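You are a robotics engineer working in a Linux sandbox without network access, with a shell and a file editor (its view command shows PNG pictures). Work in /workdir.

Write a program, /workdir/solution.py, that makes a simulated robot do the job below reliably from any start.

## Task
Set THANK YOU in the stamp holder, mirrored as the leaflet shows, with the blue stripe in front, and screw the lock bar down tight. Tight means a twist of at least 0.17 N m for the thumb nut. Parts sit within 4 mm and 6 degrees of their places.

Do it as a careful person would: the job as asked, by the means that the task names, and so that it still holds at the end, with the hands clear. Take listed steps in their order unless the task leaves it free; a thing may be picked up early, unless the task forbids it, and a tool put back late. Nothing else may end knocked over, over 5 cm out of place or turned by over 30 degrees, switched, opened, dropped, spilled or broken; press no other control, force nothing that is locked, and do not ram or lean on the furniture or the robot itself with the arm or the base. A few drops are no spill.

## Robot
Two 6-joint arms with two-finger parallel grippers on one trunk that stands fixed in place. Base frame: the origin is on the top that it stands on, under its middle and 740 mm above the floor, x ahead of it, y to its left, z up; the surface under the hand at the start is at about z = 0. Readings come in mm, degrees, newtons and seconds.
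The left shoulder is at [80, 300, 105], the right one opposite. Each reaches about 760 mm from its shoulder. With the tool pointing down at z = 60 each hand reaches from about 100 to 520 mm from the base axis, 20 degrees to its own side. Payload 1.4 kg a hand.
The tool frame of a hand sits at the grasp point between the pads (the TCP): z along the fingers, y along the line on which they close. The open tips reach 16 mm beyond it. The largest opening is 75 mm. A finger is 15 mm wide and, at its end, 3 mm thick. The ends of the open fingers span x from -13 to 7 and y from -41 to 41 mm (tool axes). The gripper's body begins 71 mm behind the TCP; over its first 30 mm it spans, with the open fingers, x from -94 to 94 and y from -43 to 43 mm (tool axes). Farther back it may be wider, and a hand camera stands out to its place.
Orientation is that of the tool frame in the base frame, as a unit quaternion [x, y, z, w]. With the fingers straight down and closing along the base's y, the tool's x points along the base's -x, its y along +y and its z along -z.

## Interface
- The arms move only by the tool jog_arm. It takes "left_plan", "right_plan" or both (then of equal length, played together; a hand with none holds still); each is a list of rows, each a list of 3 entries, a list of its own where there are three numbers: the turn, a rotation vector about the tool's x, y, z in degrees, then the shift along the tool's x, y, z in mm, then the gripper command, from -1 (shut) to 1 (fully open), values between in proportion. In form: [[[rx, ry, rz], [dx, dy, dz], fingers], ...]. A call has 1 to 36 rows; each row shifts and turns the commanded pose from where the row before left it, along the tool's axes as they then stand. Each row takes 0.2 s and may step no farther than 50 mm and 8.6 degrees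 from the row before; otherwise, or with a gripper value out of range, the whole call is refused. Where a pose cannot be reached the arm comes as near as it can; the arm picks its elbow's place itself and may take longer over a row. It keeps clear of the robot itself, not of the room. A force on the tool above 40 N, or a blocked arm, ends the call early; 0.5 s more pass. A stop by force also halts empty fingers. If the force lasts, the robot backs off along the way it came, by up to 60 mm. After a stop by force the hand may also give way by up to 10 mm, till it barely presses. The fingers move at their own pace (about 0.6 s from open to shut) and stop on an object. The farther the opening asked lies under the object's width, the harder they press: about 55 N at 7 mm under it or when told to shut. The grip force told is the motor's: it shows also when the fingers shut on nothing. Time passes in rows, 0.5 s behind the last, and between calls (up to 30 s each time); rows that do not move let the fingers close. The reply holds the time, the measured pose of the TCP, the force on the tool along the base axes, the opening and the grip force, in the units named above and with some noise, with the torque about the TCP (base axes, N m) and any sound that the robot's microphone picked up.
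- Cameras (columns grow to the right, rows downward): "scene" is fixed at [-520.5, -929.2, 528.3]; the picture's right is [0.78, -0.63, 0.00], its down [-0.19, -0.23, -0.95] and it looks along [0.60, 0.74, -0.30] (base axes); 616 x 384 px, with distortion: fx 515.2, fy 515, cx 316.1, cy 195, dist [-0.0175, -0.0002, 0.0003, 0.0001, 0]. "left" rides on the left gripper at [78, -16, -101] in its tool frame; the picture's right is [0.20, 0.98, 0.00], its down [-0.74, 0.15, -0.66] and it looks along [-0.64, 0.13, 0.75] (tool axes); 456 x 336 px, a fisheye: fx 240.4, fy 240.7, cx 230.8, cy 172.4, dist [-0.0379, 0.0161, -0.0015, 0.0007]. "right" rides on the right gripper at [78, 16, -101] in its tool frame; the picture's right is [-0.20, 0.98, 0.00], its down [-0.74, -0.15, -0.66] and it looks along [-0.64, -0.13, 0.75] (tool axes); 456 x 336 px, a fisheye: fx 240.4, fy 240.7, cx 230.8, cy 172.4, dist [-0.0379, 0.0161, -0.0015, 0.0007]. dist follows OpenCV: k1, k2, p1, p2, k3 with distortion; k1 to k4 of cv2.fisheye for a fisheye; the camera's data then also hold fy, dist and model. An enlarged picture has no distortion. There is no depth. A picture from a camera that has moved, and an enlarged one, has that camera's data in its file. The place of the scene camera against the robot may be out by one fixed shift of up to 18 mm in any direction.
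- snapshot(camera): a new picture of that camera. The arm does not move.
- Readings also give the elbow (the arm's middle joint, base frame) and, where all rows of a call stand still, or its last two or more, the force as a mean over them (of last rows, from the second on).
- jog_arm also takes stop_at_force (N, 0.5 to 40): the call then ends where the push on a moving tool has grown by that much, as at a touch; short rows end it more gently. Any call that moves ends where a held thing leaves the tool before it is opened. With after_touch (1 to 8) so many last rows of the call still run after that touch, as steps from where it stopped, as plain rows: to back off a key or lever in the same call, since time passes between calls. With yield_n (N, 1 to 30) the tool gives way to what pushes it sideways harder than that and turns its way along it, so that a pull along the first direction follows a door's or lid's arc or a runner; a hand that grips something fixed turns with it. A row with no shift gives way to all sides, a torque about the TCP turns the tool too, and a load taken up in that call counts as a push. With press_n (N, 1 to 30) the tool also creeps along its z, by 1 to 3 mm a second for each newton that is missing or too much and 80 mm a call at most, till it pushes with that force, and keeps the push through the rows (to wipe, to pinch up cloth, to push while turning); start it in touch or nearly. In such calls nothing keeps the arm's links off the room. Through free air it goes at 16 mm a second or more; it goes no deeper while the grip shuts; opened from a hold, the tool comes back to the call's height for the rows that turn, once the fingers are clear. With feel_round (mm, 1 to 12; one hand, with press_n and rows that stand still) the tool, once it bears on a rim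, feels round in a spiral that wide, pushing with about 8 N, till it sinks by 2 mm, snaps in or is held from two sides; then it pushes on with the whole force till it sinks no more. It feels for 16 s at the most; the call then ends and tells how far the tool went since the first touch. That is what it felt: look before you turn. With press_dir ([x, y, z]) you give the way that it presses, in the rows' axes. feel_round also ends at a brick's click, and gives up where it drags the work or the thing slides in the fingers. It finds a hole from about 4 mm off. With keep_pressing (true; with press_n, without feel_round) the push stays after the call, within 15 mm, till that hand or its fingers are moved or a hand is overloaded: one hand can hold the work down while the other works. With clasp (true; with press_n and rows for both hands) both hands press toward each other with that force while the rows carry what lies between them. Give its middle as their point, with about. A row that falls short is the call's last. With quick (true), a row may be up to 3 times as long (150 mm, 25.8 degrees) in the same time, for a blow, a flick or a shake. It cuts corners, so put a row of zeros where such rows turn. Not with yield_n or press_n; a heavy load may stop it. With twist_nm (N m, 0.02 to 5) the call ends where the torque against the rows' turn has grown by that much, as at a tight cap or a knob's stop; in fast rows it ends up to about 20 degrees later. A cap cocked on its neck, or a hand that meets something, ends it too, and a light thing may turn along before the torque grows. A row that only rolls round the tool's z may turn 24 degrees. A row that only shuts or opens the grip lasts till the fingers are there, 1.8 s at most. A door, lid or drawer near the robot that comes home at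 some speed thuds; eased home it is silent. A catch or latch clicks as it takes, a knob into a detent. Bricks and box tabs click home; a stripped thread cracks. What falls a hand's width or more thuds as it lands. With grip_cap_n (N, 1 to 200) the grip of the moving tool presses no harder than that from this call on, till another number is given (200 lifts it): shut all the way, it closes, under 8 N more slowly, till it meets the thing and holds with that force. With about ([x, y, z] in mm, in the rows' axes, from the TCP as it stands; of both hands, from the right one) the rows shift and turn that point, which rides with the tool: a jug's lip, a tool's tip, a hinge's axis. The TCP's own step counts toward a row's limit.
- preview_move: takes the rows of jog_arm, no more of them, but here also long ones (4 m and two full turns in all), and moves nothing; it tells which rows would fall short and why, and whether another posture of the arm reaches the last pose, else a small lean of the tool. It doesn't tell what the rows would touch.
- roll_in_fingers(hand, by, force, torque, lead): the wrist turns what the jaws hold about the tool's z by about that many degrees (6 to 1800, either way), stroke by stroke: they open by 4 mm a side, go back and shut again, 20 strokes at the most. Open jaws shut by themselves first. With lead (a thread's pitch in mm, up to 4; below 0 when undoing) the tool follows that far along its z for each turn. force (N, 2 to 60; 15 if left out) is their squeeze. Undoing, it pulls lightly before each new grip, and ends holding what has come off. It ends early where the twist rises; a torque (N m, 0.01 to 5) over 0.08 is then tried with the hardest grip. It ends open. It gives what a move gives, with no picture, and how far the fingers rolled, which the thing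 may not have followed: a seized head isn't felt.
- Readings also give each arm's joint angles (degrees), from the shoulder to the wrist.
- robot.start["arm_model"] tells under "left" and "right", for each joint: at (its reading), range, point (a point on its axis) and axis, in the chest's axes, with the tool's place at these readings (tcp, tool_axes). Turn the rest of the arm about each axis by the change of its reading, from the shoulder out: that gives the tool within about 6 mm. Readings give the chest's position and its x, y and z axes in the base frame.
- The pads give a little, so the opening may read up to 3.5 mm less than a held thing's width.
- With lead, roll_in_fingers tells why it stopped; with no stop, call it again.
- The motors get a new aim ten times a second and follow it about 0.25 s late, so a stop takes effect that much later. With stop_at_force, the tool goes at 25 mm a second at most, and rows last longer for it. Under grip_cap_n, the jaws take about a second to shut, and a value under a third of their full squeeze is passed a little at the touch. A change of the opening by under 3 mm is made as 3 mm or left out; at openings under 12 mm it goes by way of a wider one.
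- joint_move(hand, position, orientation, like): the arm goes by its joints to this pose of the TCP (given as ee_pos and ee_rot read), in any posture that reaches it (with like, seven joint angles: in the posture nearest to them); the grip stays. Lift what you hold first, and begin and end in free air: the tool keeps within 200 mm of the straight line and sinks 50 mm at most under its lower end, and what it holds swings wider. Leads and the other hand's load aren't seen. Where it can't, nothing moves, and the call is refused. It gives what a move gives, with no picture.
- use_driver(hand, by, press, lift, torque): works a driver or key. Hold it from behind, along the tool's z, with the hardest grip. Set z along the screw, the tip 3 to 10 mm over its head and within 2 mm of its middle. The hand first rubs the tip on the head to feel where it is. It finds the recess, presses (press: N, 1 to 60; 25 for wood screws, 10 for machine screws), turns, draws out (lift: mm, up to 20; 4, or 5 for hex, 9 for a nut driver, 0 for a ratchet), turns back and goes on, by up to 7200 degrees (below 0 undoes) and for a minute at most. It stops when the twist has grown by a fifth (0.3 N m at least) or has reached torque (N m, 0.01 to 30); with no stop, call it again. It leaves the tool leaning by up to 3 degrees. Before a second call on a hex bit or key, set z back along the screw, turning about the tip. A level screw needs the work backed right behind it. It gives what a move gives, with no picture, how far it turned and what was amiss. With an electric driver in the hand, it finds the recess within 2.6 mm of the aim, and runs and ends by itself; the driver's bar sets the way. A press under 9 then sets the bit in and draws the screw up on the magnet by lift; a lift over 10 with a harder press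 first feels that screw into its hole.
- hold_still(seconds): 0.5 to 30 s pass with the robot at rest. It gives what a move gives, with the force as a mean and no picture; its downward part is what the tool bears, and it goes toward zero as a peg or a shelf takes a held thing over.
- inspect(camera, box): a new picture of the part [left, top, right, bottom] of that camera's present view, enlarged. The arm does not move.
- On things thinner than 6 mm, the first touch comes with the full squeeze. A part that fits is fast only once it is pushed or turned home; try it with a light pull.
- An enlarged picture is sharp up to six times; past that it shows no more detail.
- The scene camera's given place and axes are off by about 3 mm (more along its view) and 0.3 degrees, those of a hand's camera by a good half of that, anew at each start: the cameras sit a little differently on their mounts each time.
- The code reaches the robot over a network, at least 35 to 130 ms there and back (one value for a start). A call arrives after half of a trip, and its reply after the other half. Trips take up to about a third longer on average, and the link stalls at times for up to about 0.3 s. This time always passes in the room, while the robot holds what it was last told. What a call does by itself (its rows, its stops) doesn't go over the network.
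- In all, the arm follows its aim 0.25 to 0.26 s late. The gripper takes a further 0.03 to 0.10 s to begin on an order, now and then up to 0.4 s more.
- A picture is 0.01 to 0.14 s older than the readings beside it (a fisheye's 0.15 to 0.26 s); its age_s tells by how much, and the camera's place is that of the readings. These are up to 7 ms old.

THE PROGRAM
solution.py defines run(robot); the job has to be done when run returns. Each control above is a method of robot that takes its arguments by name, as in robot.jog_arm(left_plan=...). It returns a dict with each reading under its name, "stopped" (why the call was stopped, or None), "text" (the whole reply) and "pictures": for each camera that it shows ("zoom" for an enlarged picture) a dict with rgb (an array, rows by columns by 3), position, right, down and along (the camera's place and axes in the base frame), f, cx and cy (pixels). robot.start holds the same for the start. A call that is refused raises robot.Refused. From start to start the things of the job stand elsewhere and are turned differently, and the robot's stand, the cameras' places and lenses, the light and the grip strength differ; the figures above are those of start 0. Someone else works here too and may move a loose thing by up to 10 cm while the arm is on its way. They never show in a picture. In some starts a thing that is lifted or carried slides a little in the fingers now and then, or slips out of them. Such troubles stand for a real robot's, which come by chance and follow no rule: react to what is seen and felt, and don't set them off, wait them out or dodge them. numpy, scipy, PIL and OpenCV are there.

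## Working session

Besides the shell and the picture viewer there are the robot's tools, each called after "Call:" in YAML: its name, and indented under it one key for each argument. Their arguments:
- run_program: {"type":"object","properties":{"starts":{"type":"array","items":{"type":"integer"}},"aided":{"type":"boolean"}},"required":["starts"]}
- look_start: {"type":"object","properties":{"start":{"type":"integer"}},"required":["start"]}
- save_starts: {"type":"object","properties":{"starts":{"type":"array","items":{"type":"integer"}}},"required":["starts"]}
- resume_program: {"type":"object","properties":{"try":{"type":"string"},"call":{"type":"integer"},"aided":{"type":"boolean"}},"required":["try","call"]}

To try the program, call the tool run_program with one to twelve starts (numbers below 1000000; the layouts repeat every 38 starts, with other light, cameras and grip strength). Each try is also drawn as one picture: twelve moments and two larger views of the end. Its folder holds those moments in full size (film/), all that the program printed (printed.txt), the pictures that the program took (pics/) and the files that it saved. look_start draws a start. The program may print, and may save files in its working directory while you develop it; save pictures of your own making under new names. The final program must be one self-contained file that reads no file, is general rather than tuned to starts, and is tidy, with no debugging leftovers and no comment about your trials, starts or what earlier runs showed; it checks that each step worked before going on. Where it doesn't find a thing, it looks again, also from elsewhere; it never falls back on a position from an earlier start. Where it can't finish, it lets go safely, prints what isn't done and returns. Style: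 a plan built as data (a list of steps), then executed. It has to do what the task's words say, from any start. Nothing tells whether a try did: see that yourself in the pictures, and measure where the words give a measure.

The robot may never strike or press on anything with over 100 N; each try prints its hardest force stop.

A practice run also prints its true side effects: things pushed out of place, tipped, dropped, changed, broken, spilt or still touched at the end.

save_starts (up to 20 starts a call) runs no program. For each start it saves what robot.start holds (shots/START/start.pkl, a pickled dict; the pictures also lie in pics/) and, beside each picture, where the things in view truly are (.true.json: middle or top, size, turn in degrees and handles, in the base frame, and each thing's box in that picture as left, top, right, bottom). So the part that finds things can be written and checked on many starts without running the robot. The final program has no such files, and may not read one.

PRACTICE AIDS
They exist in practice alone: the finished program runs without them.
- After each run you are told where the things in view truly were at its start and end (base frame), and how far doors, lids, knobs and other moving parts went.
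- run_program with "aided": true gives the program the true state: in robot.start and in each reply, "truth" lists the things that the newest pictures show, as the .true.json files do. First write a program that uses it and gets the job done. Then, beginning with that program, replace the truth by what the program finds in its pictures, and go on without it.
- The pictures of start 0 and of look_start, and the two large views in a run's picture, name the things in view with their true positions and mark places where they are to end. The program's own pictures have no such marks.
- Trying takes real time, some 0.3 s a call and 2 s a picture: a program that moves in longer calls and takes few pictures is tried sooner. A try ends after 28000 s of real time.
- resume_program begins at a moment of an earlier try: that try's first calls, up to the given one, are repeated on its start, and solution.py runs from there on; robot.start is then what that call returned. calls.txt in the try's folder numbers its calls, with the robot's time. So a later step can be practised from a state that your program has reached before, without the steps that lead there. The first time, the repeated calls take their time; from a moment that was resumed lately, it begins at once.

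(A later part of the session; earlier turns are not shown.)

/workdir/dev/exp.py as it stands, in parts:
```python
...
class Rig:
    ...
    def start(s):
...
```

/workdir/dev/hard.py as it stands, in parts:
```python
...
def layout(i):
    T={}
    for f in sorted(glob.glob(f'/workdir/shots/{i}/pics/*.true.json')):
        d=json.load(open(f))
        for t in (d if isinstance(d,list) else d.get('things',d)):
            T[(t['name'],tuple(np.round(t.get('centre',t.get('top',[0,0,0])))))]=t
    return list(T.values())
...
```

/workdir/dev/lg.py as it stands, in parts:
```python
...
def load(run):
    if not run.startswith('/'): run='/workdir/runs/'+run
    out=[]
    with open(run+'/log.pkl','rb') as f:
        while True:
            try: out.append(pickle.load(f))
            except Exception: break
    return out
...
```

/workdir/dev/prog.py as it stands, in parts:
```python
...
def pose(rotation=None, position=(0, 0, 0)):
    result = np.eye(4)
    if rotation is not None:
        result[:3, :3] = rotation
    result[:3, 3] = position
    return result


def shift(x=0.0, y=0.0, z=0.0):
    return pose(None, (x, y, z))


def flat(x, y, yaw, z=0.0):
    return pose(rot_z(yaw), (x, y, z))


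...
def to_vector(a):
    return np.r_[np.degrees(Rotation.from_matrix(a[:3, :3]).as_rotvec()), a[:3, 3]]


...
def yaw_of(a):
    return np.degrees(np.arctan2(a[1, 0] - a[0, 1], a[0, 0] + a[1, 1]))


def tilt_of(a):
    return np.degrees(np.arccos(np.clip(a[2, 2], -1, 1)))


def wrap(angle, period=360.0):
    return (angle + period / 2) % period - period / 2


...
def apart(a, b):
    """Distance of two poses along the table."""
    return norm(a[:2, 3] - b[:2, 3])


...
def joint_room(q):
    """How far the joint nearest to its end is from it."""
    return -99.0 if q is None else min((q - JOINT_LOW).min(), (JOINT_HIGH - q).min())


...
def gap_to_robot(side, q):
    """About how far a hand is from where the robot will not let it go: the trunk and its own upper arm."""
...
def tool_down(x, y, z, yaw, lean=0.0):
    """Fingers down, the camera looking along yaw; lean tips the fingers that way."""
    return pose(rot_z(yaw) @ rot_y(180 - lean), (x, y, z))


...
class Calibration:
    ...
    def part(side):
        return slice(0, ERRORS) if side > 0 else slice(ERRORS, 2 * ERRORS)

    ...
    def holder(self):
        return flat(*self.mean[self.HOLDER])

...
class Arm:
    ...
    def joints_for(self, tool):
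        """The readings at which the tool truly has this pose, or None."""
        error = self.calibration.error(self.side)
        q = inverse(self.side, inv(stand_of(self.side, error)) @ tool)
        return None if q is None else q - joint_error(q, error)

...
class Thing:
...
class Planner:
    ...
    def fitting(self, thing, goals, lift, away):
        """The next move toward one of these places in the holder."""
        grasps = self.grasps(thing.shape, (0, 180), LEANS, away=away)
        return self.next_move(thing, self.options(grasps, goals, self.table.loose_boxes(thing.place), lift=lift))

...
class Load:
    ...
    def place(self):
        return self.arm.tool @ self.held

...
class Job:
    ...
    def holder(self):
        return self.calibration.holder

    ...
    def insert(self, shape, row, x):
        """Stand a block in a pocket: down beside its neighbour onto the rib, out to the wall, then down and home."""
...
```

```bash
cd /workdir/dev/parts && cat 75_plan.py 80_look.py
```

```text
# ---------------------------------------------------------- choosing moves

LEANS = (10, 0, 20, 30, -10, -20)
ROUGH = dict(leans=LEANS + (40, -30), sways=(0, -14, 14, -28, 28), offsets=(0, -4, 4))   # for a thing in a tight spot
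PAD = shift(1.7, 0, -10)        # from the middle of the pads to the TCP
APPROACH = shift(z=25)          # the fingers come straight down from this far above a grip
BODY = np.array(list(itertools.product(np.linspace(-94, 94, 9), (-47, -16, 16, 47), (-71, -110, -150))))


def hand_points(opening):
    """Points on the fingers and the body of a hand, in the tool's axes."""
    heights = [16, 9, 2, -10, -30, -50]
    sections = [np.interp(heights, [row[0] for row in FINGER[::-1]], [row[k] for row in FINGER[::-1]]) for k in (1, 2, 3)]
    return np.vstack([BODY, [[x, side * (opening / 2 + y), z] for z, back, front, thick in zip(heights, *sections)
                             for x in np.linspace(back, front, 4) for y in (0, thick) for side in (-1, 1)]])


def body_points(shape):
    counts = np.ceil((np.array(shape.high) - shape.low) / 12).astype(int) + 1
    return np.array(list(itertools.product(*map(np.linspace, shape.low, shape.high, counts))))


def copies(shape, place):
    """The places that look the same as this one."""
    return [place @ flat(0, 0, turn) for turn in range(0, 360, 360 // shape.turns)]


@dataclass(eq=False)
class Grasp:
    arm: Arm
    reach: np.ndarray       # the pose of the open hand, in the thing's axes
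    pose: np.ndarray        # and of the shut one, to which the thing aligns itself
    width: float
    effort: float


@dataclass
class Move:
    """Take a thing from source and bring it to target; last tells whether that is its goal."""
    effort: float
    grasp: Grasp
    source: np.ndarray
    target: np.ndarray
    last: bool = False


class Planner:
    """Chooses the arm and the grip for a thing, and a place to set it down where one grip will not do."""
    DETOUR = 6.0

    def __init__(self, table, arms):
        self.table, self.arms, self.failures = table, arms, []

    def avoid(self, arm, tool, penalty):
        """From now on, poses like this one count as more awkward."""
        self.failures.append((arm, tool, penalty))

    def grasps(self, shape, turns, leans, sways=(0,), offsets=(0,), away=0):
        """Grips on a thing on the table; away is the side of its x on which it will have no neighbour."""
        grasps = []
        for arm, turn, lean, sway, offset in itertools.product(self.arms, turns, leans, sways, offsets):
            overhang = max(.2 * (lean - 10) * away * np.cos(np.radians(turn)), 0)
            height = shape.grip_height + .09 * abs(lean) + .08 * abs(sway)
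            pads = flat(away * min(2 + overhang, 5), 0, turn) @ tool_down(offset, 0, height, 0, lean)
            effort = (.025 * abs(lean - shape.lean) + .1 * max(abs(lean) - 25, 0) + .3 * (turn % 180 > 0) + .6 * overhang
                      + .006 * sway ** 2 + .3 * abs(offset))
            grasps.append(Grasp(arm, pads @ pose(rot_x(sway)) @ PAD, pads @ PAD, 2 * shape.high[1 if turn % 180 == 0 else 0], effort))
        return grasps

    def effort(self, arm, tool, lift, opening, boxes):
        """How awkward it is to have the tool at this pose, coming from where lift would shift it."""
        joints = [arm.joints_for(tool), arm.joints_for(lift @ tool)]
        room = min(map(joint_room, joints))
        if room < 3:
            return np.inf
        gap = min(gap_to_robot(arm.side, q) for q in joints + [2 * joints[1] - joints[0]])
        points = apply(tool, hand_points(opening))
        if gap < -3 or (clear := clearance(points, boxes)) < -1.5:
            return np.inf
        penalties = [penalty for other, bad, penalty in self.failures
                     if other is arm and apart(tool, bad) < 40 and np.trace(tool[:3, :3].T @ bad[:3, :3]) > 2.975]
        return (.1 * max(10 - room, 0) + .08 * max(55 - joints[0][2], 0) + .015 * max(35 - gap, 0) ** 2 + sum(penalties)
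                + .3 * max(5 - clear, 0) ** 2 + self.table.chart.crowding(points))

    def options(self, grasps, places, boxes, taking=False, lift=APPROACH):
        """For each grasp that can be had: the effort at the easiest of these places, and that place."""
        best = {grasp: min(((self.effort(grasp.arm, place @ (grasp.reach if taking else grasp.pose), lift, grasp.width + 9, boxes),
                             place) for place in places), key=lambda option: option[0]) for grasp in grasps}
        return {grasp: option for grasp, option in best.items() if option[0] < np.inf}

    @staticmethod
    def join(sources, targets, last=False):
        moves = [Move(grasp.effort + sources[grasp][0] + targets[grasp][0], grasp, sources[grasp][1], targets[grasp][1], last)
                 for grasp in sources if grasp in targets]
        return min(moves, key=lambda move: move.effort, default=None)

    @staticmethod
    def easiest(options, count=3):
        """The few easiest grasps of each arm."""
        ranked = sorted(options, key=lambda grasp: options[grasp][0] + grasp.effort)
        return [grasp for side in SIDES.values() for grasp in [g for g in ranked if g.arm.side == side][:count]]

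    def is_free(self, shape, place, boxes):
        points = apply(place, body_points(shape))
        return self.table.chart.height(points, 10).max() < 30 and clearance(points + (0, 0, 10), boxes) > 10

    def free_spots(self, shape, near, boxes, count=8):
        """Bare places to set a thing down, each at every turn, beginning with those near a point."""
        grid = np.array(list(itertools.product(np.arange(160, 480, 25), np.arange(-650, 651, 25))), float)
        ease = np.min([abs(norm(grid - arm_foot(side)[:2], 1) - 340) for side in SIDES.values()], 0)
        taken = []
        for point in grid[np.argsort(norm(grid - near, 1) + 1.5 * ease)]:
            if len(taken) < count and self.table.chart.height(point, 10) < 30 and all(norm(point - other) > 55 for other in taken):
                places = [flat(*point, yaw) for yaw in range(0, 360 // shape.turns, 30)]
                places = [place for place in places if self.is_free(shape, place, boxes)]
                if places:
                    taken.append(point)
                    yield places

    def removals(self, thing, near, boxes):
        """For one free spot after another: the moves that bring a thing there."""
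        shape = thing.shape
        sources = self.options(self.grasps(shape, shape.grips, **ROUGH), copies(shape, thing.place),
                               self.table.obstacles(thing.place), True)
        for places in self.free_spots(shape, near, boxes, 12):
            moves = [self.join(sources, self.options(self.easiest(sources), copies(shape, place), boxes)) for place in places]
            yield [move for move in moves if move]

    def next_move(self, thing, targets):
        """The move that takes a thing to one of the targets, or the first of two."""
        if not targets:
            raise Trouble("its goal is out of reach")
        shape, boxes = thing.shape, self.table.obstacles(thing.place)
        best = self.join(self.options(targets, copies(shape, thing.place), boxes, True), targets, True)
        least, floor = best.effort if best else np.inf, min(effort + grasp.effort for grasp, (effort, _) in targets.items())
        spots = self.removals(thing, next(iter(targets.values()))[1][:2, 3], boxes)
        while least > floor + self.DETOUR and (moves := next(spots, None)) is not None:
            for first in moves:
                second = self.join(self.options(self.easiest(targets), copies(shape, first.target), boxes, True), targets)
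                if second and first.effort + second.effort + self.DETOUR / 2 < least:
                    best, least = first, first.effort + second.effort + self.DETOUR / 2
        if best is None:
            raise Trouble("it is out of reach")
        return best

    def fitting(self, thing, goals, lift, away):
        """The next move toward one of these places in the holder."""
        grasps = self.grasps(thing.shape, (0, 180), LEANS, away=away)
        return self.next_move(thing, self.options(grasps, goals, self.table.loose_boxes(thing.place), lift=lift))

    def righting(self, thing):
        """The next move toward tipping a fallen block so far that it drops onto its -x end."""
        shape, boxes = thing.shape, self.table.obstacles(thing.place)
        tipped = pose(rot_y(-74))
        tipped = shift(z=-bounds(shape, tipped)[:, 2].min()) @ tipped
        goals = [place @ tipped for places in self.free_spots(shape, thing.place[:2, 3], boxes, 4) for place in places]
        grasps = self.grasps(shape, (0,), (-34, -42)) + self.grasps(shape, (180,), (34, 42))
        return self.next_move(thing, self.options(grasps, goals, boxes) if goals else {})

    def aside(self, thing, room):
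        """The move that takes a thing out of a box."""
        spots = self.removals(thing, thing.place[:2, 3], self.table.obstacles(thing.place) + [room])
        moves = list(itertools.chain(*itertools.islice(spots, 3)))
        if not moves:
            raise Trouble(f"{thing.shape.name} is out of reach")
        return min(moves, key=lambda move: move.effort)

    def spot_for(self, load):
        """A place on the table for what a hand holds."""
        arm, boxes, best = load.arm, self.table.obstacles(), (np.inf, None)
        for places in self.free_spots(load.shape, arm.tool[:2, 3], boxes):
            for place in itertools.chain(*(copies(load.shape, place) for place in places)):
                effort = self.effort(arm, place @ inv(load.held), APPROACH, arm.width + 10, boxes)
                best = min(best, (effort, place), key=lambda option: option[0])
            if best[0] < 1:
                break
        if best[1] is None:
            raise Trouble("no room to set it down")
        return best[1]
# ----------------------------------------------------------------- looking

def in_camera(view, boxes):
    to_camera = inv(view.camera())
    return [(to_camera @ place, low, high) for place, low, high in boxes]


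def square(centre, half):
    return corners((*(centre - half), 0), (*(centre + half), Block.relief))


class Load:
    """A thing in the fingers; its pose is kept against the hand's camera."""

    def __init__(self, arm, shape, held):
        self.arm, self.shape, self.taken, self.width = arm, shape, held, arm.width
        self.local = inv(arm.camera_on_tool) @ held
        self.cov = np.diag(np.array([.35, .7, .5, .8, 1.2, .9]) ** 2)

    @property
    def held(self):
        return self.arm.camera_on_tool @ self.local

    @property
    def place(self):
        return self.arm.tool @ self.held

    def is_there(self):
        return self.arm.width > self.width - 6

    def look(self):
        """Measure how it sits in the fingers; tells whether it could be made out."""
        arm, shape = self.arm, self.shape
        if not self.is_there():
            raise Trouble("it slipped out")
        view = arm.zoom(bounds(shape, self.place, 10))
        view.hand = view.hand_mask(0, -3)
        fingers = [box((-20, side * (arm.width / 2 - .4), -30), (8, side * (arm.width / 2 + 9), 16.5), view.tool)
                   for side in (-1, 1)]
        across = abs(self.held[1, :3])
        spread = np.r_[1.5 + 2.5 * across, 3 - across]
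        sight = fit_shape(view, shape, self.local, 1.5, .4 * spread, fingers)
        for reach in (4, 10):
            shifted = fit_shape(view, shape, self.local, reach, spread * reach / 4, fingers, starts=reach)
            sight = shifted if shifted.score > sight.score + .05 else sight
            if sight.score > .42:
                break
        if sight.score < .3:
            return False
        change = to_vector(inv(self.local) @ sight.pose)
        if change @ np.linalg.solve(self.cov + sight.cov, change) > 20:
            self.cov += np.diag(np.r_[.3 + 6 * across, 4 - 3.7 * across] ** 2)
        gain = self.cov @ np.linalg.inv(self.cov + sight.cov)
        self.local = self.local @ from_vector(gain @ change)
        self.cov += np.diag(np.r_[.05 + .15 * across, .1 - .05 * across] ** 2) - gain @ self.cov
        return True


class Eyes:
    """Looks through the hands' cameras, and keeps the table and the calibration up to date."""

    def __init__(self, table):
        self.table, self.calibration, self.has_holder = table, table.calibration, False

    def find_holder(self, arm, view, centre, half):
        """Look for the holder by its stripe."""
        guesses = holder_guesses(view, centre, half)
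        for pair in zip(guesses[::2], guesses[1::2]):
            close = arm.zoom(np.vstack([bounds(HOLDER, guess, 10) for guess in pair]))
            if close is None:
                continue
            to_camera = inv(close.camera())
            sights = [fit_shape(close, HOLDER, to_camera @ guess, 12, (4, 4, 4, 10, 10, 20),
                                [box(t.shape.low, t.shape.high, to_camera @ guess @ t.place) for t in self.table.fitted], 3)
                      for guess in pair]
            sight = max(sights, key=lambda s: s.score)
            if sight.score < .42 or sight.shown < .3:
                continue
            if self.has_holder and self.calibration.observe(close, sight, 6, ITSELF) is not None:
                return True
            before = self.calibration.mean.copy(), self.calibration.cov.copy()
            self.calibration.reset_holder(close.camera() @ sight.pose)
            if self.calibration.observe(close, sight, 6, ITSELF) is not None:
                self.has_holder = True
                return True
            self.calibration.mean, self.calibration.cov = before
        return False

    def see_holder(self, arm, covers=(), reach=5):
        """Measure the hand's place against the holder."""
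        holder = self.calibration.holder
        view = arm.zoom(bounds(HOLDER, holder, 12))
        if view is not None:
            covers = in_camera(view, list(covers) + self.table.fitted_boxes() + self.table.loose_boxes())
            sight = fit_shape(view, HOLDER, inv(view.camera()) @ holder, reach, (1, 1, 1, 6, 6, 6), covers, starts=2)
            sight.cov /= max(sight.shown, .1) ** 2
            if sight.score > .35 and self.calibration.observe(view, sight, 5, ITSELF) is not None:
                return
            self.calibration.loosen_holder(2, 1)
            if sight.score > .42 and self.calibration.observe(view, sight, 6, ITSELF) is not None:
                return
        if not self.find_holder(arm, arm.snapshot(), holder[:2, 3], 220):
            raise Trouble("the holder is not where it was")

    def see_part(self, arm, shape, part, covers=()):
        """Measure the hand's place against a stud or a nut with this pose in the holder; tells whether it is there."""
        place = self.calibration.holder @ part
        view = arm.zoom(bounds(shape, place, 9))
        if view is None:
            return False
        sight = fit_shape(view, shape, inv(view.camera()) @ place, 4, (.3, .3, .3, 2, 2, 2), in_camera(view, covers), starts=3)
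        if sight.score < .55 or sight.shown < .8:
            return False
        self.calibration.loosen_holder(.7, 0)
        return self.calibration.observe(view, sight, 5, part) is not None

    def see_blocks(self, arm, blocks):
        """Measure how far along its row each of these fitted blocks stands; gives those seen to sit properly."""
        holder, seated = self.calibration.holder, []
        view = arm.zoom(np.vstack([bounds(block.shape, holder @ block.place, 14) for block in blocks]))
        for block in blocks if view else ():
            hiding = self.table.holder_boxes() + self.table.fitted_boxes(block.place)
            for x in block.place[0, 3] + np.array([0, 6, -6, 12, -12]):
                guess = shift(np.clip(x, 10 - POCKET_END, POCKET_END - 10), block.place[1, 3], FLOOR)
                beside = [box(block.shape.low, block.shape.high, holder @ guess @ shift(20.5 * side), .3)
                          for side in {np.sign(other.place[0, 3] - block.place[0, 3]) for other in self.table.fitted
                                       if other is not block and apart(other.place, block.place) < 27}]
                sight = fit_shape(view, block.shape, inv(view.camera()) @ holder @ guess, 4, (2, 2, 3, 3, 2, 3),
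                                  in_camera(view, hiding + beside), 3)
                off = to_vector(inv(holder @ guess) @ standing(view.camera(), block.shape, sight, FLOOR))
                likeness, shape, turn = read_glyph(view, sight.pose)
                if likeness > .7 and shape is block.shape and turn % (360 / shape.turns) == 0 \
                        and abs(off[4]) < 2.4 and abs(off[2]) < 5:
                    block.place = guess @ shift(off[3])
                    seated.append(block)
                    break
        return seated

    def see_bars(self, arm, view, centre, half):
        """View and sight of the bar, wherever a dark strip turns out to be it."""
        for guess in bar_guesses(view, centre, half):
            close = arm.zoom(bounds(BAR, guess, 20))
            if close is not None:
                sight = fit_shape(close, BAR, inv(close.camera()) @ guess, 10, (2, 2, 4, 6, 6, 6), starts=2)
                if sight.score > .42 and sight.shown > .5:
                    yield close, BAR, sight

    def see_small_things(self, arm, centre, half, fallen=True):
        """View, shape and sight of the blocks and nuts in a square of the table."""
        view = arm.zoom(square(centre, half))
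        if view is None:
            return []
        found = small_things_in(view, centre, half + 20)
        if fallen:
            known = [(shape, sight.pose) for shape, sight in found]
            known += [(thing.shape, inv(view.camera()) @ self.calibration.holder @ thing.place) for thing in self.table.fitted]
            found += fallen_blocks_in(view, centre, half + 20, known)
        return [(view, shape, sight) for shape, sight in found]

    def measure(self, arm, shape, place, reach=5):
        """The exact place of a thing that lies about there, or None."""
        view = arm.zoom(bounds(shape, place, 2 * reach))
        if view is None:
            return None
        covers = in_camera(view, self.table.loose_boxes(place) + self.table.holder_boxes())
        sight = fit_shape(view, shape, inv(view.camera()) @ place, reach, (2, 2, 4, 5, 5, 5), covers, starts=3)
        return self.calibration.observe(view, sight, 7) if sight.score > .4 else None

    def look_over(self, arm, centre, half, for_bar=False):
        """Note what lies in a square of the table; gives those things."""
        found = self.see_small_things(arm, centre, half)
        if for_bar:
            found += self.see_bars(arm, arm.snapshot(), centre, half + 130)
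        things = []
        for view, shape, sight in found:
            place = standing(view.camera(), shape, sight)
            if not self.table.on_holder(place) and self.calibration.observe(view, sight, 7) is not None:
                things.append(self.table.note(shape, standing(view.camera(), shape, sight), 2 * sight.score))
        return things

    def scan(self, arm, seen, fallen):
        """Search all that a raised camera shows; adds the camera, shape and sight of what it finds to seen."""
        view = arm.snapshot()
        below = view.camera()[:2, 3]
        self.find_holder(arm, view, below, 400)
        known = [standing(camera(), shape, sight)[:2, 3] for camera, shape, sight in seen]
        spots = [spot for spot in spots_in(view, 360) if sum(norm(spot - place) < 25 for place in known) < 2]
        found = list(self.see_bars(arm, view, below, 420))
        for _ in range(5):
            if spots:
                group = np.array([spot for spot in spots if abs(spot - spots[0]).max() < 120])
                centre = (group.min(0) + group.max(0)) / 2
                found += self.see_small_things(arm, centre, 125, fallen)
                spots = [spot for spot in spots[1:] if abs(spot - centre).max() > 100]
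        for close, shape, sight in found:
            if not self.table.on_holder(standing(close.camera(), shape, sight)) and \
                    self.calibration.observe(close, sight, 7) is not None:
                seen.append((close.camera, shape, sight))
        return view
```

```bash
cd /workdir/dev/parts && sed -n 1,290p 85_job.py
```

```text
# ----------------------------------------------------------------- the job

def folded(swing, glance=0):
    """Joint angles of a raised, drawn-in arm; at glance 1 or -1 its camera looks straight down, inward or outward."""
    return np.array([swing, -5, 90 + 7 * abs(glance), 84, 90 - 35 * glance, 90 * glance], float)


PARKED = np.array([-80, 25, 55, 85, 90, 0.0])
SURVEY = [(-35, -1), (0, -1), (35, -1), (65, -1), (35, 1), (0, 1), (-35, 1), (-65, 1)]
BACK, FRONT = 1, -1
RUBBING, TIGHT = .14, .38       # torques in N m as read; the wrist's own friction makes up to 0.1 of them


class Job:
    """The skills that the plan's steps are made of."""

    def __init__(self, robot):
        self.robot, self.calibration = robot, Calibration()
        self.arms = [Arm(robot, name, self.calibration) for name in SIDES]
        self.table = Table(self.calibration)
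        self.eyes, self.planner = Eyes(self.table), Planner(self.table, self.arms)
        self.arm, self.load = None, None
        self.left_at = None     # where a thing last left the fingers without standing in a known place
        self.surveys, self.leeway = 0, 30

    @property
    def holder(self):
        return self.calibration.holder

    # Getting about

    def moving_points(self, arm):
        points = hand_points(arm.width)
        return np.vstack([points, apply(self.load.held, body_points(self.load.shape))]) if self.load else points

    def rise(self, arm):
        """Go straight up till the hand and its load are above the parts of the stamp."""
        missing = CLEAR - apply(arm.tool, self.moving_points(arm))[:, 2].min()
        if missing > 0:
            arm.follow([arm.joints_near(shift(z=z) @ arm.tool) for z in np.linspace(0, missing, 5)[1:]], .25)

    def travel(self, arm, goal, then=None):
        """Go to these joint angles by the way that keeps best clear of everything.

        If the tool is to go on to the pose then, there has to be room for it to work there.
        """
        self.use(arm)
        self.rise(arm)
        points = self.moving_points(arm)

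        def stops(route, count):
            return [q for a, b in zip([arm.q] + route, route) for q in np.linspace(a, b, count + 1)[1:]]

        def risk(route):
            bodies = [apply(arm.tool_at(q), points) for q in stops(route, 8)]
            return sum(self.table.chart.crowding(p) + max(CLEAR - 8 - p[:, 2].min(), 0) for p in bodies) + .3 * len(route)

        routes = [[goal]]
        for height in (130, 170, 215):
            with contextlib.suppress(Trouble):
                start, end = arm.raised(arm.tool, height), arm.raised(arm.tool_at(goal), height)
                routes += [[start, end, goal], [start, folded(min(start[0], 45)), folded(min(end[0], 45)), end, goal]]
        work = [] if then is None else [arm.joints_near(then) + size * BREAKAWAY for size in (1.4, -1.4)]
        arm.find_aim()
        for route in sorted(routes, key=risk):
            path = stops(route, 30 // len(route))
            passed = arm.passable(path + work)
            if passed == len(path + work):
                return arm.follow(route)
            if passed >= len(path):
                break
        self.planner.avoid(arm, arm.tool_at(goal) if then is None else then, 15)
        raise Blocked("the robot itself is in the way")

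    def use(self, arm):
        """Only one arm works at a time; the other waits folded."""
        if self.arm not in (arm, None):
            self.travel(self.arm, PARKED)
        self.arm = arm

    # Finding the things

    def unfold(self):
        for arm in self.arms:
            arm.opening = 0
            arm.follow([arm.raised(arm.tool, 170), folded(arm.q[0]), PARKED])

    def survey(self):
        """Look over the whole table from above, from other places each time."""
        self.use(None)
        offset = (0, 17, -12, 8)[self.surveys % 4]
        self.surveys += 1
        views, seen = [], []
        for arm in self.arms:
            arm.opening = 0
            for swing, glance in SURVEY:
                arm.follow([folded(swing + offset, glance)])
                views.append(self.eyes.scan(arm, seen, self.surveys > 1))
            arm.follow([PARKED])
        if not self.eyes.has_holder:
            raise Trouble("no holder to be seen")
        self.table.loose = []
        for camera, shape, sight in seen:
            self.table.note(shape, standing(camera(), shape, sight), sight.score)
        self.table.chart = Chart(views, [(thing.shape, thing.place) for thing in self.table.loose] + [(HOLDER, self.holder)])

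    def viewpoints(self, point):
        """Bring a camera over a point from one side after another, with the nearer arm first; gives the arm each time."""
        for arm in sorted(self.arms, key=lambda arm: norm(point - arm_foot(arm.side)[:2])):
            x, y = point - arm_foot(arm.side)[:2]
            for roll, z in ((0, 120), (-70, 95), (70, 95)) if np.hypot(x, y) < 560 else ():
                with contextlib.suppress(Blocked):
                    arm.opening = FULL_OPENING
                    self.travel(arm, arm.joints_near(tool_down(*point, z, np.degrees(np.arctan2(y, x)) + roll)))
                    yield arm

    def cameras(self, point):
        """The working arm as it stands, then the viewpoints."""
        return itertools.chain([self.arm] if self.arm and norm(self.arm.tool[:2, 3] - point) < 100 else [], self.viewpoints(point))

    def calibrate(self):
        """Each arm looks at the holder from three sides, which tells how it differs from its readings."""
        for arm in self.viewpoints(self.holder[:2, 3]):
            self.eyes.see_holder(arm, reach=10)

    def search(self, shape, point):
        """Look round a point from one side after another, till one more thing that may be of this shape is known."""
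        known = len(self.table.candidates(shape))
        for arm in self.cameras(point):
            self.eyes.look_over(arm, point, 130, shape is BAR)
            if len(self.table.candidates(shape)) > known:
                return

    def locate(self, shape):
        point, self.left_at = self.left_at, None
        if point is not None:
            self.search(shape, point)
        if not self.table.candidates(shape):
            self.survey()
        if not self.table.candidates(shape):
            raise Trouble("it is nowhere to be seen")
        return self.table.candidates(shape)[0]

    # Taking and setting down

    def approach(self, thing, move):
        """Go above a thing and look; tells whether it lies as the move expects."""
        arm, shape = move.grasp.arm, thing.shape
        self.use(arm)
        arm.opening = move.grasp.width + 16
        tool = move.source @ move.grasp.reach
        self.travel(arm, arm.joints_near(shift(z=CLEAR - 5) @ tool), tool)
        self.table.loose.remove(thing)
        found = [other for other in self.eyes.look_over(arm, thing.place[:2, 3], 55) if other.shape is shape]
        if shape is BAR and (place := self.eyes.measure(arm, BAR, move.source, 8)) is not None:
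            found = [self.table.note(BAR, place, 2)]
        for other in found:
            place = min(copies(shape, other.place), key=lambda place: abs(yaw_of(inv(move.source) @ place)))
            if apart(place, move.source) < 15 and abs(yaw_of(inv(move.source) @ place)) < 16:
                self.table.forget(place, but=other)
                move.source = place if shape is not NUT else flat(*place[:2, 3], yaw_of(move.source))
                return True
        if not found:
            self.planner.avoid(arm, tool, 4)
            self.left_at = thing.place[:2, 3]
        return False

    def take(self, shape, move):
        arm, grasp = move.grasp.arm, move.grasp
        gap = clearance(apply(move.source @ grasp.reach, hand_points(grasp.width + 8)), self.table.obstacles(move.source))
        arm.opening = grasp.width + 8 + 2 * np.clip((gap - 2) / 2, 0, 3)
        arm.slide(APPROACH @ move.source @ grasp.reach, speed=.4)
        place = self.eyes.measure(arm, shape, move.source)
        if place is None:
            raise Trouble("it is not there any more")
        place = flat(*place[:2, 3], yaw_of(move.source if shape is NUT else place))
        tool = place @ grasp.reach
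        arm.ease(shift(z=-4) @ APPROACH @ tool, shift(z=-5) @ APPROACH @ tool, tool, step=4)
        if abs(arm.tool[2, 3] - tool[2, 3]) < 6:
            arm.settle(place, inv(grasp.reach), np.array([3, 3, 3, 1.5, 1.5, 1.5]), 2)
        if abs(arm.miss(place, inv(grasp.reach))[3:]).max() > 4:
            raise Trouble("the fingers did not get round it")
        arm.grip(0, grip_cap_n=200)
        if not -4 < arm.width - grasp.width < 2.5:
            raise Trouble("the grip missed it")
        held = inv(arm.tool) @ tool @ inv(grasp.pose)
        held[1, 3] -= apply(held, (0, 0, shape.grip_height))[1]
        self.table.forget(place)
        self.load = Load(arm, shape, held)

    def pick_up(self, thing, move):
        """Lift a thing as the move says; tells whether that was possible."""
        try:
            if not self.approach(thing, move):
                return False
            self.take(thing.shape, move)
        except Blocked:
            return False
        except Trouble:
            self.planner.avoid(move.grasp.arm, move.source @ move.grasp.reach, 8)
            raise
        self.rise(self.arm)
        self.load.look()
        return True

    def let_go(self, gap):
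        """Open the fingers by this much on each side, and lift the hand."""
        arm = self.arm
        arm.grip(arm.width + 1 + 2 * gap)
        self.load = None
        self.rise(arm)

    def set_down(self, place):
        load, arm = self.load, self.arm
        self.travel(arm, arm.joints_near(shift(z=CLEAR) @ place @ inv(load.held)), place @ inv(load.held))
        known = load.look()
        self.eyes.look_over(arm, place[:2, 3], 70)
        if not self.planner.is_free(load.shape, place, self.table.obstacles()):
            raise Trouble("its place on the table is taken")
        arm.follow([arm.joints_near(shift(z=z) @ place @ inv(load.held)) for z in (45, 30, 15)], .3)
        arm.ease(shift(z=-2) @ place @ inv(load.held), step=4)
        if self.height() > place[2, 3] + 12:
            raise Trouble("it did not reach the table")
        if known and tilt_of(place) < 5:
            self.table.note(load.shape, flat(*load.place[:2, 3], yaw_of(load.place)), 10)
        else:
            self.left_at = place[:2, 3]
        self.let_go(5)

    def fetch(self, shape, goals, lift, away=0):
        """Get a thing into a hand so that it can go to one of the goals in the holder; gives that goal."""
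        for _ in range(30):
            thing = self.locate(shape)
            if thing.shape is shape:
                move = self.planner.fitting(thing, [self.holder @ goal for goal in goals], self.holder @ lift @ inv(self.holder), away)
            else:
                move = self.planner.righting(thing)
            goal = inv(self.holder) @ move.target
            if self.pick_up(thing, move):
                if move.last and thing.shape is shape:
                    return goal
                self.set_down(move.target)
        raise Trouble("it cannot be got hold of")

    # Turning the holder

    def best_stroke(self, tool_at, strokes):
        """Choose an arm and one of the strokes: each is its worth and its first and last yaw, in whole tens."""
        best = (0, None)
        for arm in self.arms:
            efforts = {yaw: self.planner.effort(arm, tool_at(yaw), shift(z=15), 34, []) for yaw in range(0, 360, 10)}
            for worth, start, end in strokes:
                worst = max(efforts[yaw % 360] for yaw in range(min(start, end), max(start, end) + 1, 10))
                best = max(best, (worth / (1 + worst / 15), arm, start, end), key=lambda option: option[0])
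        if best[1] is None:
            raise Trouble("it is out of reach")
        return best[1:]

    def make_room(self):
        """Take the stamp's parts out of the circle that the holder sweeps; tells whether that is clear now."""
        for _ in range(10):
            near = [thing for thing in self.table.loose if SWEPT_RADIUS > norm(
                apply(thing.place, body_points(thing.shape))[:, :2] - self.holder[:2, 3], 1).min()]
            if not near or any(thing.shape.name in SPARE_LETTERS for thing in near):
                return not near
            move = self.planner.aside(near[0], box((-SWEPT_RADIUS,) * 3, (SWEPT_RADIUS,) * 3, flat(*self.holder[:2, 3], 0)))
            if self.pick_up(near[0], move):
                self.set_down(move.target)
        return False

    def face_front(self):
        """Turn the holder by its rib till the blue stripe is in front."""
        def round_rib(yaw, lift=0.0):
            return self.holder @ tool_down(0, 0, FLOOR + 7 + lift, yaw) @ PAD

        for _ in range(5):
            missing = wrap(FRONT_YAW - yaw_of(self.holder))
            if abs(missing) < self.leeway:
                return
            if not self.make_room():
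                raise Trouble("there is no room to turn it")
            arm, start, end = self.best_stroke(round_rib, [(abs(missing) - abs(wrap(missing - turn)), start, start + turn)
                                                           for start in (0, 180) for turn in range(-220, 221, 10)])
            arm.opening = 2 * POCKET_INNER + 20
            self.travel(arm, arm.joints_near(round_rib(start, CLEAR - FLOOR)))
            self.eyes.see_holder(arm)
            arm.ease(round_rib(start, 16), round_rib(start, 15), round_rib(start), step=4)
            if abs(arm.miss(round_rib(start))[3:]).max() > 4:
                raise Trouble("the fingers did not get round its rib")
            arm.grip(0, grip_cap_n=200)
```

```bash
cd /workdir/dev/parts && sed -n 291,600p 85_job.py; cat 90_run.py
```

```text
            if not -4 < arm.width - 2 * POCKET_INNER < 1.5:
                raise Trouble("the grip missed its rib")
            held, self.leeway = inv(arm.tool) @ self.holder, 12
            try:
                arm.follow([arm.joints_for(round_rib(yaw)) for yaw in np.linspace(start, end, 40)[1:]], .4)
            finally:
                self.calibration.reset_holder(arm.tool @ held)
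            self.let_go(7)
            self.eyes.see_holder(arm, reach=10)
        raise Trouble("it does not turn")

    # Fitting the parts

    def carrying(self, goal):
        """The pose of the tool that has the load at this place in the holder."""
        return self.holder @ goal @ inv(self.load.held)

    def height(self):
        return self.load.place[2, 3]

    def aim(self):
        """Look at the load and at the holder under it."""
        load = self.load
        known = load.look()
        slid = to_vector(inv(load.taken) @ load.held)
        slid[3:] += np.cross(np.radians(slid[:3]), (0, 0, load.shape.grip_height))
        if not known or norm(slid[:3]) > 14 or norm(slid[3:]) > 6:
            raise Trouble("it has shifted in the fingers")
        self.eyes.see_holder(load.arm, [box(load.shape.low, load.shape.high, load.place)])

    def row_of(self, row):
        return [thing for thing in self.table.fitted if thing.place[1, 3] * row > 0]

    def confirm(self, blocks):
        """Look from one place after another till these blocks were seen to sit in their pockets; gives those that do not."""
        for arm in self.cameras(self.holder[:2, 3]):
            self.eyes.see_holder(arm)
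            seen = self.eyes.see_blocks(arm, blocks)
            blocks = [block for block in blocks if block not in seen]
            if not blocks:
                break
        return blocks

    def insert(self, shape, row, x):
        """Stand a block in a pocket: down beside its neighbour onto the rib, out to the wall, then down and home."""
        middle = row * POCKET_MIDDLE
        neighbour = min(self.row_of(row), key=lambda other: abs(other.place[0, 3] - x), default=None)
        away = np.sign(x - neighbour.place[0, 3]) if neighbour else -1
        high = away * max(away * x, away * neighbour.place[0, 3] + 24) if neighbour else min(x, LAST_LANE)
        low = np.clip(high, -LAST_LANE, LAST_LANE)
        self.fetch(shape, [shift(x, middle, FLOOR)], shift(high - x, -2.5 * row, 43), away)
        arm = self.arm

        def at(along, outward, z):
            return self.carrying(shift(along, middle + row * outward, z))

        self.travel(arm, arm.joints_near(at(high, -2.5, CLEAR)))
        for _ in range(3):
            self.aim()
            arm.ease(at(high, -2.5, 51), step=4, fading=3)
            self.aim()
            arm.ease(at(high, -2.5, 48), at(high, -2.5, 27), fading=2)
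            if self.height() < 33:
                arm.ease(at(low, -2.5, 26), at(low, -2.5, 25), at(low, -2.5, 16), at(low, 3, 16), at(low, 3, 9), at(x + 1.5, 1.5, 9))
            for along, outward in ((0, 5), (1.5, 7), (-1.5, 7)):
                if FLOOR + 2 < self.height() < WALL_TOP - 2:
                    arm.ease(at(low + along, outward, self.height()), at(low + along, outward - 1, 9), at(x + 1.5, 1.5, 9))
            if self.height() < FLOOR + 3:
                self.table.fitted.append(Thing(shape, shift((inv(self.holder) @ self.load.place)[0, 3], middle, FLOOR)))
                return self.let_go(6.5)
            arm.ease(at(low, -1, 30), at(high, -1, 55), step=4, fading=2)
        raise Trouble("it does not go in")

    def set_block(self, name, row, x):
        if not self.table.fitted_at(BLOCKS[name], x):
            self.insert(BLOCKS[name], row, x)
        block = self.table.fitted[-1]
        if self.confirm([block]):
            self.table.fitted.remove(block)
            raise Trouble("it does not sit in its pocket")

    def check_rows(self):
        for row in (FRONT, BACK):
            amiss = self.confirm(self.row_of(row))
            if amiss:
                raise Trouble(" and ".join(block.shape.name for block in amiss) + " not seen in place")

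    def rub(self, tool_at, has_sunk):
        """Move the tool round in ever wider rings till what it presses on has sunk."""
        for radius in (1.5, 3, 4.5):
            if not has_sunk():
                self.arm.ease(*[tool_at(*rot_z(angle)[:2, 0] * radius) for angle in range(0, 361, 45)], step=1.6, fading=2)

    def thread_on(self, goal, tolerance, sight):
        """Bring the hole or holes of the load over the studs, and feel them onto them; sight takes the aim."""
        arm, load = self.arm, self.load

        def over(height, x=0.0, y=0.0):
            return shift(x, y, STUD_TOP + height - goal[2, 3]) @ goal

        def has_sunk():
            return self.height() < STUD_TOP - 3.3

        self.travel(arm, arm.joints_near(self.carrying(over(CLEAR - STUD_TOP))))
        for _ in range(4):
            sight()
            arm.ease(self.carrying(over(8)), self.carrying(over(7)), self.carrying(over(3)), step=4)
            arm.settle(self.holder @ over(3), load.held, tolerance, 2)
            arm.ease(self.carrying(over(-6)), step=1.5, fading=3)
            self.rub(lambda x, y: self.carrying(over(-6, x, y)), has_sunk)
            arm.ease(self.carrying(over(-10)), step=2, fading=4)
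            if has_sunk():
                load.look()
                foot = apply(inv(self.holder @ goal) @ load.place, corners(load.shape.low, load.shape.high)[::2])
                if foot[:, 2].max() + goal[2, 3] < STUD_TOP - 1 and norm(foot.mean(0)[:2]) < 4.5:
                    return
            arm.ease(shift(z=STUD_TOP + 6 - self.height()) @ arm.tool, self.carrying(over(20)), step=3, fading=1)
        raise Trouble("it does not go on")

    def set_bar(self):
        if not self.table.fitted_at(BAR, 0):
            goal = self.fetch(BAR, [shift(z=STUD_TOP - 6)], shift(z=26))
            self.thread_on(goal, np.array([2, 1, .35, 1, 1, 1.5]), self.aim)
            self.table.fitted.append(Thing(BAR, shift(z=RIB_TOP)))
            self.let_go(2)

    def press_bar(self):
        """Push the bar down its studs with the shut fingers, and feel that it lies on the rib."""
        arm, top = self.arm, RIB_TOP + BAR.high[2]
        turned = inv(self.holder) @ arm.tool
        tips = hand_points(0) @ turned[:3, :3].T
        lowest = tips[tips[:, 2].argmin()]
        lowest[1] = 16 * turned[1, 2]

        def tips_at(x, y, z):
            return self.holder @ pose(turned[:3, :3], (x, y, z) - lowest)

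        def has_sunk():
            return arm.tool[2, 3] + lowest[2] < top + 3.5

        arm.grip(0)
        for x in (0, 46, -46, 0):
            arm.ease(tips_at(x, 0, 56), step=6, fading=1)
            arm.ease(tips_at(x, 0, 52), tips_at(x, 0, top - 8), step=4, fading=4)
            self.rub(lambda dx, dy: tips_at(x + dx, dy, top - 6), has_sunk)
            down = has_sunk() and x == 0
            arm.ease(tips_at(x, 0, 54), step=6, fading=1)
            if down:
                return self.rise(arm)
        raise Trouble("it does not go down")

    def set_nut(self, x):
        place = shift(x, 0, THREAD_TOP)

        def sight():
            self.arm.follow([self.arm.joints_near(self.carrying(shift(z=CLEAR - THREAD_TOP) @ goal) @ shift(x=-9))])
            self.aim()
            self.eyes.see_part(self.arm, STUD, shift(x, 0, STUD_TOP), [box(NUT.low, NUT.high, self.load.place)])

        if not self.table.fitted_at(NUT, x):
            goal = self.fetch(NUT, [place @ flat(0, 0, yaw) for yaw in (0, -25, 25)], shift(z=26))
            self.thread_on(goal, np.array([2, 2, 8, .7, .7, 1.2]), sight)
            self.table.fitted.append(Thing(NUT, place))
            self.let_go(5)
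        if not any(self.eyes.see_part(arm, NUT, place) for arm in self.cameras(apply(self.holder, (x, 0, 0))[:2])):
            self.table.fitted.pop()
            raise Trouble("it does not sit on its stud")

    # Screwing down

    def round_stud(self, nut, yaw, lift=0.0):
        """The pose of the tool that has the pads round a nut; yaw counts from the holder's rib."""
        return self.holder @ nut.place @ tool_down(0, 0, NUT.grip_height + lift, yaw) @ PAD

    def twist(self, arm, nut, start, end):
        """Turn a nut clockwise from one yaw of the hand to another; gives the torque that the hand then bears."""
        yaws = np.linspace(start, end, int((start - end) / 8) + 2)
        arm.drag([arm.joints_for(self.round_stud(nut, yaw)) for yaw in yaws[1:]])
        nut.place[2, 3] = max(nut.place[2, 3] - (start - end) / 360 * PITCH, NUT_SEAT)
        return arm.reply[arm.name + "_ft_torque"][2]

    def regrip(self, arm, nut, yaw, look):
        """Open the fingers, lift them clear, turn the hand back to yaw and take hold of the nut again."""
        if arm is not self.arm or apart(arm.tool, self.round_stud(nut, yaw)) > 12 or arm.opening > 0:
            arm.opening = 2 * NUT.radius + 8
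            self.travel(arm, arm.joints_near(self.round_stud(nut, yaw, 30)))
            self.eyes.see_holder(arm)
            look = True
        else:
            arm.grip(2 * NUT.radius + 8)
            now = yaw + wrap(yaw_of(arm.tool @ inv(self.round_stud(nut, yaw))) + 135) - 135
            arm.follow([arm.joints_near(self.round_stud(nut, now, 15))], .4)
            arm.follow([arm.joints_near(self.round_stud(nut, turn, 15)) for turn in np.linspace(now, yaw, 8)], 1)
        if look and not self.eyes.see_part(arm, NUT, nut.place):
            self.eyes.see_holder(arm)
        arm.ease(self.round_stud(nut, yaw, 11), self.round_stud(nut, yaw, 10), self.round_stud(nut, yaw), step=4, fading=5)
        if abs(arm.miss(self.round_stud(nut, yaw))[3:]).max() > 4:
            raise Trouble("the fingers did not get round the nut")
        arm.grip(0, grip_cap_n=200)
        if not -4 < arm.width - 2 * NUT.radius < 1.5:
            raise Trouble("the grip missed the nut")

    def tighten(self, x):
        """Screw a nut down stroke by stroke, till two grips in a row have met the torque."""
        nut = self.table.fitted_at(NUT, x)

        def aslant(yaw):
            return max(abs(wrap(yaw, 180)) - 25, 0)

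        arm, start, end = self.best_stroke(functools.partial(self.round_stud, nut), [
            (span - 1.5 * (aslant(start) + aslant(start - span)), start, start - span)
            for start in range(0, 360, 10) for span in range(60, 240, 10)])
        was_tight = False
        for stroke in range(int(12 * 360 / (start - end))):
            self.regrip(arm, nut, start, stroke % 2 == 0)
            yaw, torque = start, RUBBING if was_tight else 0
            while yaw > end and torque < TIGHT:
                step = 7 if torque >= RUBBING else 24 if nut.place[2, 3] < NUT_SEAT + 2 else 80
                torque = self.twist(arm, nut, yaw, max(yaw - step, end))
                yaw -= step
            if torque >= TIGHT and was_tight and start - yaw < 90:
                return self.let_go(4)
            was_tight = torque >= TIGHT
        raise Trouble("it does not get tight")

    # Ending well

    def recover(self):
        """Get the working hand free and clear, setting down what it holds."""
        arm = self.arm
        if arm is None:
            return
        arm.read(self.robot.hold_still(seconds=.5))
        if self.load and not self.load.is_there():
            self.left_at, self.load = self.load.place[:2, 3], None
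        if self.load:
            self.planner.avoid(arm, arm.tool, 1.5)
            self.set_down(self.planner.spot_for(self.load))
        elif arm.opening == 0:
            self.let_go(4)
        self.rise(arm)

    def finish(self):
        self.recover()
        self.use(None)
# ---------------------------------------------------------------- the plan

PLAN = [
    ("raise the arms", Job.unfold),
    ("find the parts", Job.survey),
    ("measure the arms against the holder", Job.calibrate),
    ("turn the blue stripe to the front", Job.face_front),
    ("set T", Job.set_block, "T", BACK, 41.1),
    ("set H", Job.set_block, "H", BACK, 21.1),
    ("set A", Job.set_block, "A", BACK, 1.1),
    ("set N", Job.set_block, "N", BACK, -18.9),
    ("set K", Job.set_block, "K", BACK, -38.9),
    ("set Y", Job.set_block, "Y", FRONT, 16.0),
    ("set O", Job.set_block, "O", FRONT, -4.0),
    ("set U", Job.set_block, "U", FRONT, -24.0),
    ("set the right heart", Job.set_block, "heart", FRONT, 41.1),
    ("set the left heart", Job.set_block, "heart", FRONT, -38.9),
    ("check both rows", Job.check_rows),
    ("put the lock bar on", Job.set_bar),
    ("press the lock bar down", Job.press_bar),
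    ("put the right nut on", Job.set_nut, STUD_X),
    ("put the left nut on", Job.set_nut, -STUD_X),
    ("tighten the right nut", Job.tighten, STUD_X),
    ("tighten the left nut", Job.tighten, -STUD_X),
    ("take the hands away", Job.finish),
]
DISPENSABLE = (Job.face_front, Job.check_rows, Job.press_bar)     # the rest is still worth doing without these
ATTEMPTS = 6


def carry_out(job, title, skill, *arguments):
    """Try a step till it works; tells whether it did."""
    for _ in range(ATTEMPTS):
        try:
            skill(job, *arguments)
            return True
        except (Trouble, job.robot.Refused) as trouble:
            print(f"{title}: {trouble}")
        for _ in range(ATTEMPTS):
            with contextlib.suppress(Trouble, job.robot.Refused):
                job.recover()
                break
    return False


def run(robot):
    job, undone = Job(robot), []
    for title, skill, *arguments in PLAN:
        stuck = any(other not in DISPENSABLE for _, other in undone)
        if stuck and skill is not Job.finish or not carry_out(job, title, skill, *arguments):
            undone.append((title, skill))
    print("Not done: " + "; ".join(title for title, _ in undone) if undone else "THANK YOU is set and the lock bar is tight.")
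```

```bash
cd /workdir && cat dev/hard.py dev/x_drop.py dev/ed.py dev/lg.py dev/rep.py
```

```text
import json,glob,numpy as np
def layout(i):
    T={}
    for f in sorted(glob.glob(f'/workdir/shots/{i}/pics/*.true.json')):
        d=json.load(open(f))
        for t in (d if isinstance(d,list) else d.get('things',d)):
            T[(t['name'],tuple(np.round(t.get('centre',t.get('top',[0,0,0])))))]=t
    return list(T.values())
if __name__=='__main__':
    for i in range(38):
        o=[]
        for t in layout(i):
            if 'centre' not in t: continue
            x,y,z=t['centre']
            dp=np.hypot(x,y); db=np.hypot(max(abs(x-60)-45,0),max(abs(abs(y)-300)-116,0))
            if (dp<135 or db<50 or x<20) and z<40: o.append('%s(%.0f %.0f y%.0f)'%(t['name'].replace('letter ','').replace(' block',''),x,y,t.get('yaw',0)))
        if o: print(i,' '.join(o))
import numpy as np,contextlib
import prog as P
def script(R):
    job=P.Job(R)
    rec=P.Job.recover; dropped=[]
    def recover(j):
        had=j.load; a=j.arm
        if had and not had.is_there():
            at=had.place; print('DROP',had.shape.name,'from',at[:3,3],'rel',P.apply(P.inv(j.holder),at[:3,3]))
            rec(j); c=at[:2,3]; x,y=c-P.arm_foot(a.side)[:2]; a.opening=75; done=False
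            for roll,z in((0,130),(-70,100),(70,100)):
                with contextlib.suppress(P.Trouble):
                    j.travel(a,a.joints_near(P.tool_down(*c,z,np.degrees(np.arctan2(y,x))+roll)))
                    a.snapshot()
                    T=[t for t in R.truth if t['name'].lower().replace('letter ','').replace(' block','').split()[-1]==had.shape.name.lower()]
                    if T:
                        t=min(T,key=lambda t:P.norm(t['centre'][:2]-c)); c=np.array(t['centre'][:2]); x,y=c-P.arm_foot(a.side)[:2]
                        if not done: print('DROP lies',t['centre'],t.get('yaw'),t.get('tilt'),'rel',P.apply(P.inv(j.holder),t['centre'])); done=True
                    a.zoom(P.square(c,60)); print('DROP view',R.n)
            dropped.append(1)
        else: rec(j)
    P.Job.recover=recover
    loc=P.Job.locate
    def locate(j,shape):
        if dropped and j.table.likeliest(shape) is None: raise P.Trouble('dropped')
        return loc(j,shape)
    P.Job.locate=locate
    tw=P.Job.twist
    def twist(j,a,n,s,e,step):
        r=tw(j,a,n,s,e,step)
        if step==1: a.snapshot(); print('        ',R.J['tr']('nut'))
        return r
    P.Job.twist=twist
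    for step in P.PLAN:
        try: P.carry_out(job,*step)
        except StopIteration: pass
    print('finished')
def sub(p,a,b,n=1):
    p='/workdir/dev/parts/'+p; s=open(p).read(); assert s.count(a)>=1,(p,a); open(p,'w').write(s.replace(a,b) if n==0 else s.replace(a,b,n))
def between(p,a,b,new):
    p='/workdir/dev/parts/'+p; s=open(p).read(); i=s.index(a); j=s.index(b,i) if b else len(s); open(p,'w').write(s[:i]+new+s[j:])
import pickle,cv2,numpy as np,glob
def load(run):
    if not run.startswith('/'): run='/workdir/runs/'+run
    out=[]
    with open(run+'/log.pkl','rb') as f:
        while True:
            try: out.append(pickle.load(f))
            except Exception: break
    return out
def pic(r,cam=None):
    p=r['pictures']; c=cam or list(p)[0]
    return dict(p[c],rgb=cv2.imdecode(p[c]['rgb'],1))
"""replay a logged run through prog up to a call, to get the job state"""
import sys,io,contextlib; sys.path.insert(0,'/workdir/dev')
from lg import *
import prog as P
np.set_printoptions(precision=2,suppress=True,linewidth=200)
class Stop(BaseException): pass
def dec(r):
    r=dict(r)
    if r.get('pictures'): r['pictures']={c:dict(p,rgb=cv2.imdecode(p['rgb'],1)) for c,p in r['pictures'].items()}
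    return r
def view(L,i,arm=None,cal=None):
    """stand-alone view with nominal calibration"""
    class R: start=dec(L[0][2])
    cam=L[i][1]['camera']; a=P.Arm(R,cam,cal or P.Calibration())
    j=max(k for k in range(i) if cam+'_gripper_width' in L[k][2]); a.width=L[j][2][cam+'_gripper_width']
    return a.view_of(pic(L[i][2])),a
def draw(v,place,pts,im,col,k=1):
    for p in v.pixels(P.apply(place,pts)): cv2.circle(im,tuple(((p+.5)*k*8).astype(int)),6,col,-1,cv2.LINE_AA,3)
```

```bash
cd /workdir && cat > dev/plantest.py <<'E'
"""offline: plans on true layouts with drawn arm errors"""
import sys,pickle,time; sys.path.insert(0,'/workdir/dev')
import numpy as np, prog as P, hard
np.set_printoptions(precision=1,suppress=True,linewidth=200)
def setup(i,seed):
    class R: start=pickle.load(open(f'/workdir/shots/{i}/start.pkl','rb'))
    j=P.Job(R); rng=np.random.default_rng(seed)
    if seed:
        for s in (1,-1):
            e=P.ERROR_MEAN+rng.normal(size=P.ERRORS)*P.ERROR_SPREAD*.7; e[9]=2-3*e[3]*0+rng.normal()*8
            j.calibration.mean[j.calibration.part(s)]=e
    class C(P.Chart):
        def __init__(s):
            s.heights=np.zeros((95,180)); s.heights[72:]=200
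            s.widened={m:s.heights for m in (0,10,30)}
    j.table.chart=C()
    for t in hard.layout(i):
        if 'centre' not in t or 'yaw' not in t: continue
        n=t['name'].replace('letter ','').replace(' block','').replace('lock ','').replace('thumb ','')
        p=P.flat(*t['centre'][:2],t['yaw'])
        if 'holder' in n:
            H=p@P.shift(y=3.5); j.calibration.mean[-3:]=H[0,3],H[1,3],t['yaw'] if abs(P.wrap(t['yaw']+90))<30 else -90
        sh=P.BLOCKS.get(n) or P.BLOCKS.get(n.upper()) or {'bar':P.BAR,'nut':P.NUT}.get(n)
        if sh and not any(P.apart(p,o.place)<5 for o in j.table.loose): j.table.loose.append(P.Thing(sh,p,1))
    return j
def descr(m):
    g=m.grasp; t=g.pose@P.tool_down(0,0,0,0); d=P.to_vector(P.inv(g.pose)@g.reach)
    q=g.arm.joints_for(m.source@g.reach)
    gaps=[P.gap_to_robot(g.arm.side,q+s*P.BREAKAWAY) for s in (0,1.4,-1.4)]
    return '%s turn%.0f tilt%.0f sway%.0f eff%.1f gaps%s room%.0f %s'%(g.arm.name[0],P.yaw_of(t),P.tilt_of(t),d[0],m.effort,np.round(gaps).astype(int),P.joint_room(q),'' if m.last else 'DETOUR'),min(gaps)
if __name__=='__main__':
  for i in map(int,sys.argv[2:]):
    for seed in range(int(sys.argv[1])):
        j=setup(i,seed)
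        for th in j.table.loose:
            if th.shape.name in P.SPARE_LETTERS: continue
            x,y=th.place[:2,3]
            dp=np.hypot(x,y); db=np.hypot(max(abs(x-60)-45,0),max(abs(abs(y)-300)-116,0))
            if not(dp<150 or db<70 or x<20): continue
            goal={'nut':P.shift(70,0,36),'bar':P.shift(z=36)}.get(th.shape.name,P.shift(0,21,12))
            t0=time.process_time()
            try: s,g=descr(j.planner.fitting(th,[j.holder@goal],P.shift(z=43),0))
            except P.Trouble as e: s,g='FAIL '+str(e),-9
            if g<8: print(i,seed,th.shape.name,'(%.0f %.0f)'%(x,y),s,'%.0fs'%(time.process_time()-t0),flush=True)
E
time python dev/plantest.py 2 $(seq 0 37)
```

```text
1 0 H (154 246) r turn180 tilt30 sway0 eff1.4 gaps[30  7 48] room39  0s
1 1 H (154 246) r turn180 tilt30 sway0 eff2.1 gaps[28  6 46] room39  0s
18 0 H (134 294) r turn90 tilt40 sway0 eff9.1 gaps[18 -6 42] room40 DETOUR 2s
18 1 H (134 294) r turn90 tilt40 sway0 eff11.1 gaps[15 -7 37] room37 DETOUR 2s
31 0 T (133 -203) l turn0 tilt20 sway0 eff1.9 gaps[26  8 46] room11 DETOUR 1s
34 0 T (56 176) r turn90 tilt30 sway14 eff22.6 gaps[2 4 9] room62 DETOUR 2s
34 1 T (56 176) r turn90 tilt30 sway14 eff23.5 gaps[1 3 7] room62 DETOUR 2s
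real	0m38.426s
user	0m38.172s
sys	0m0.173s
```

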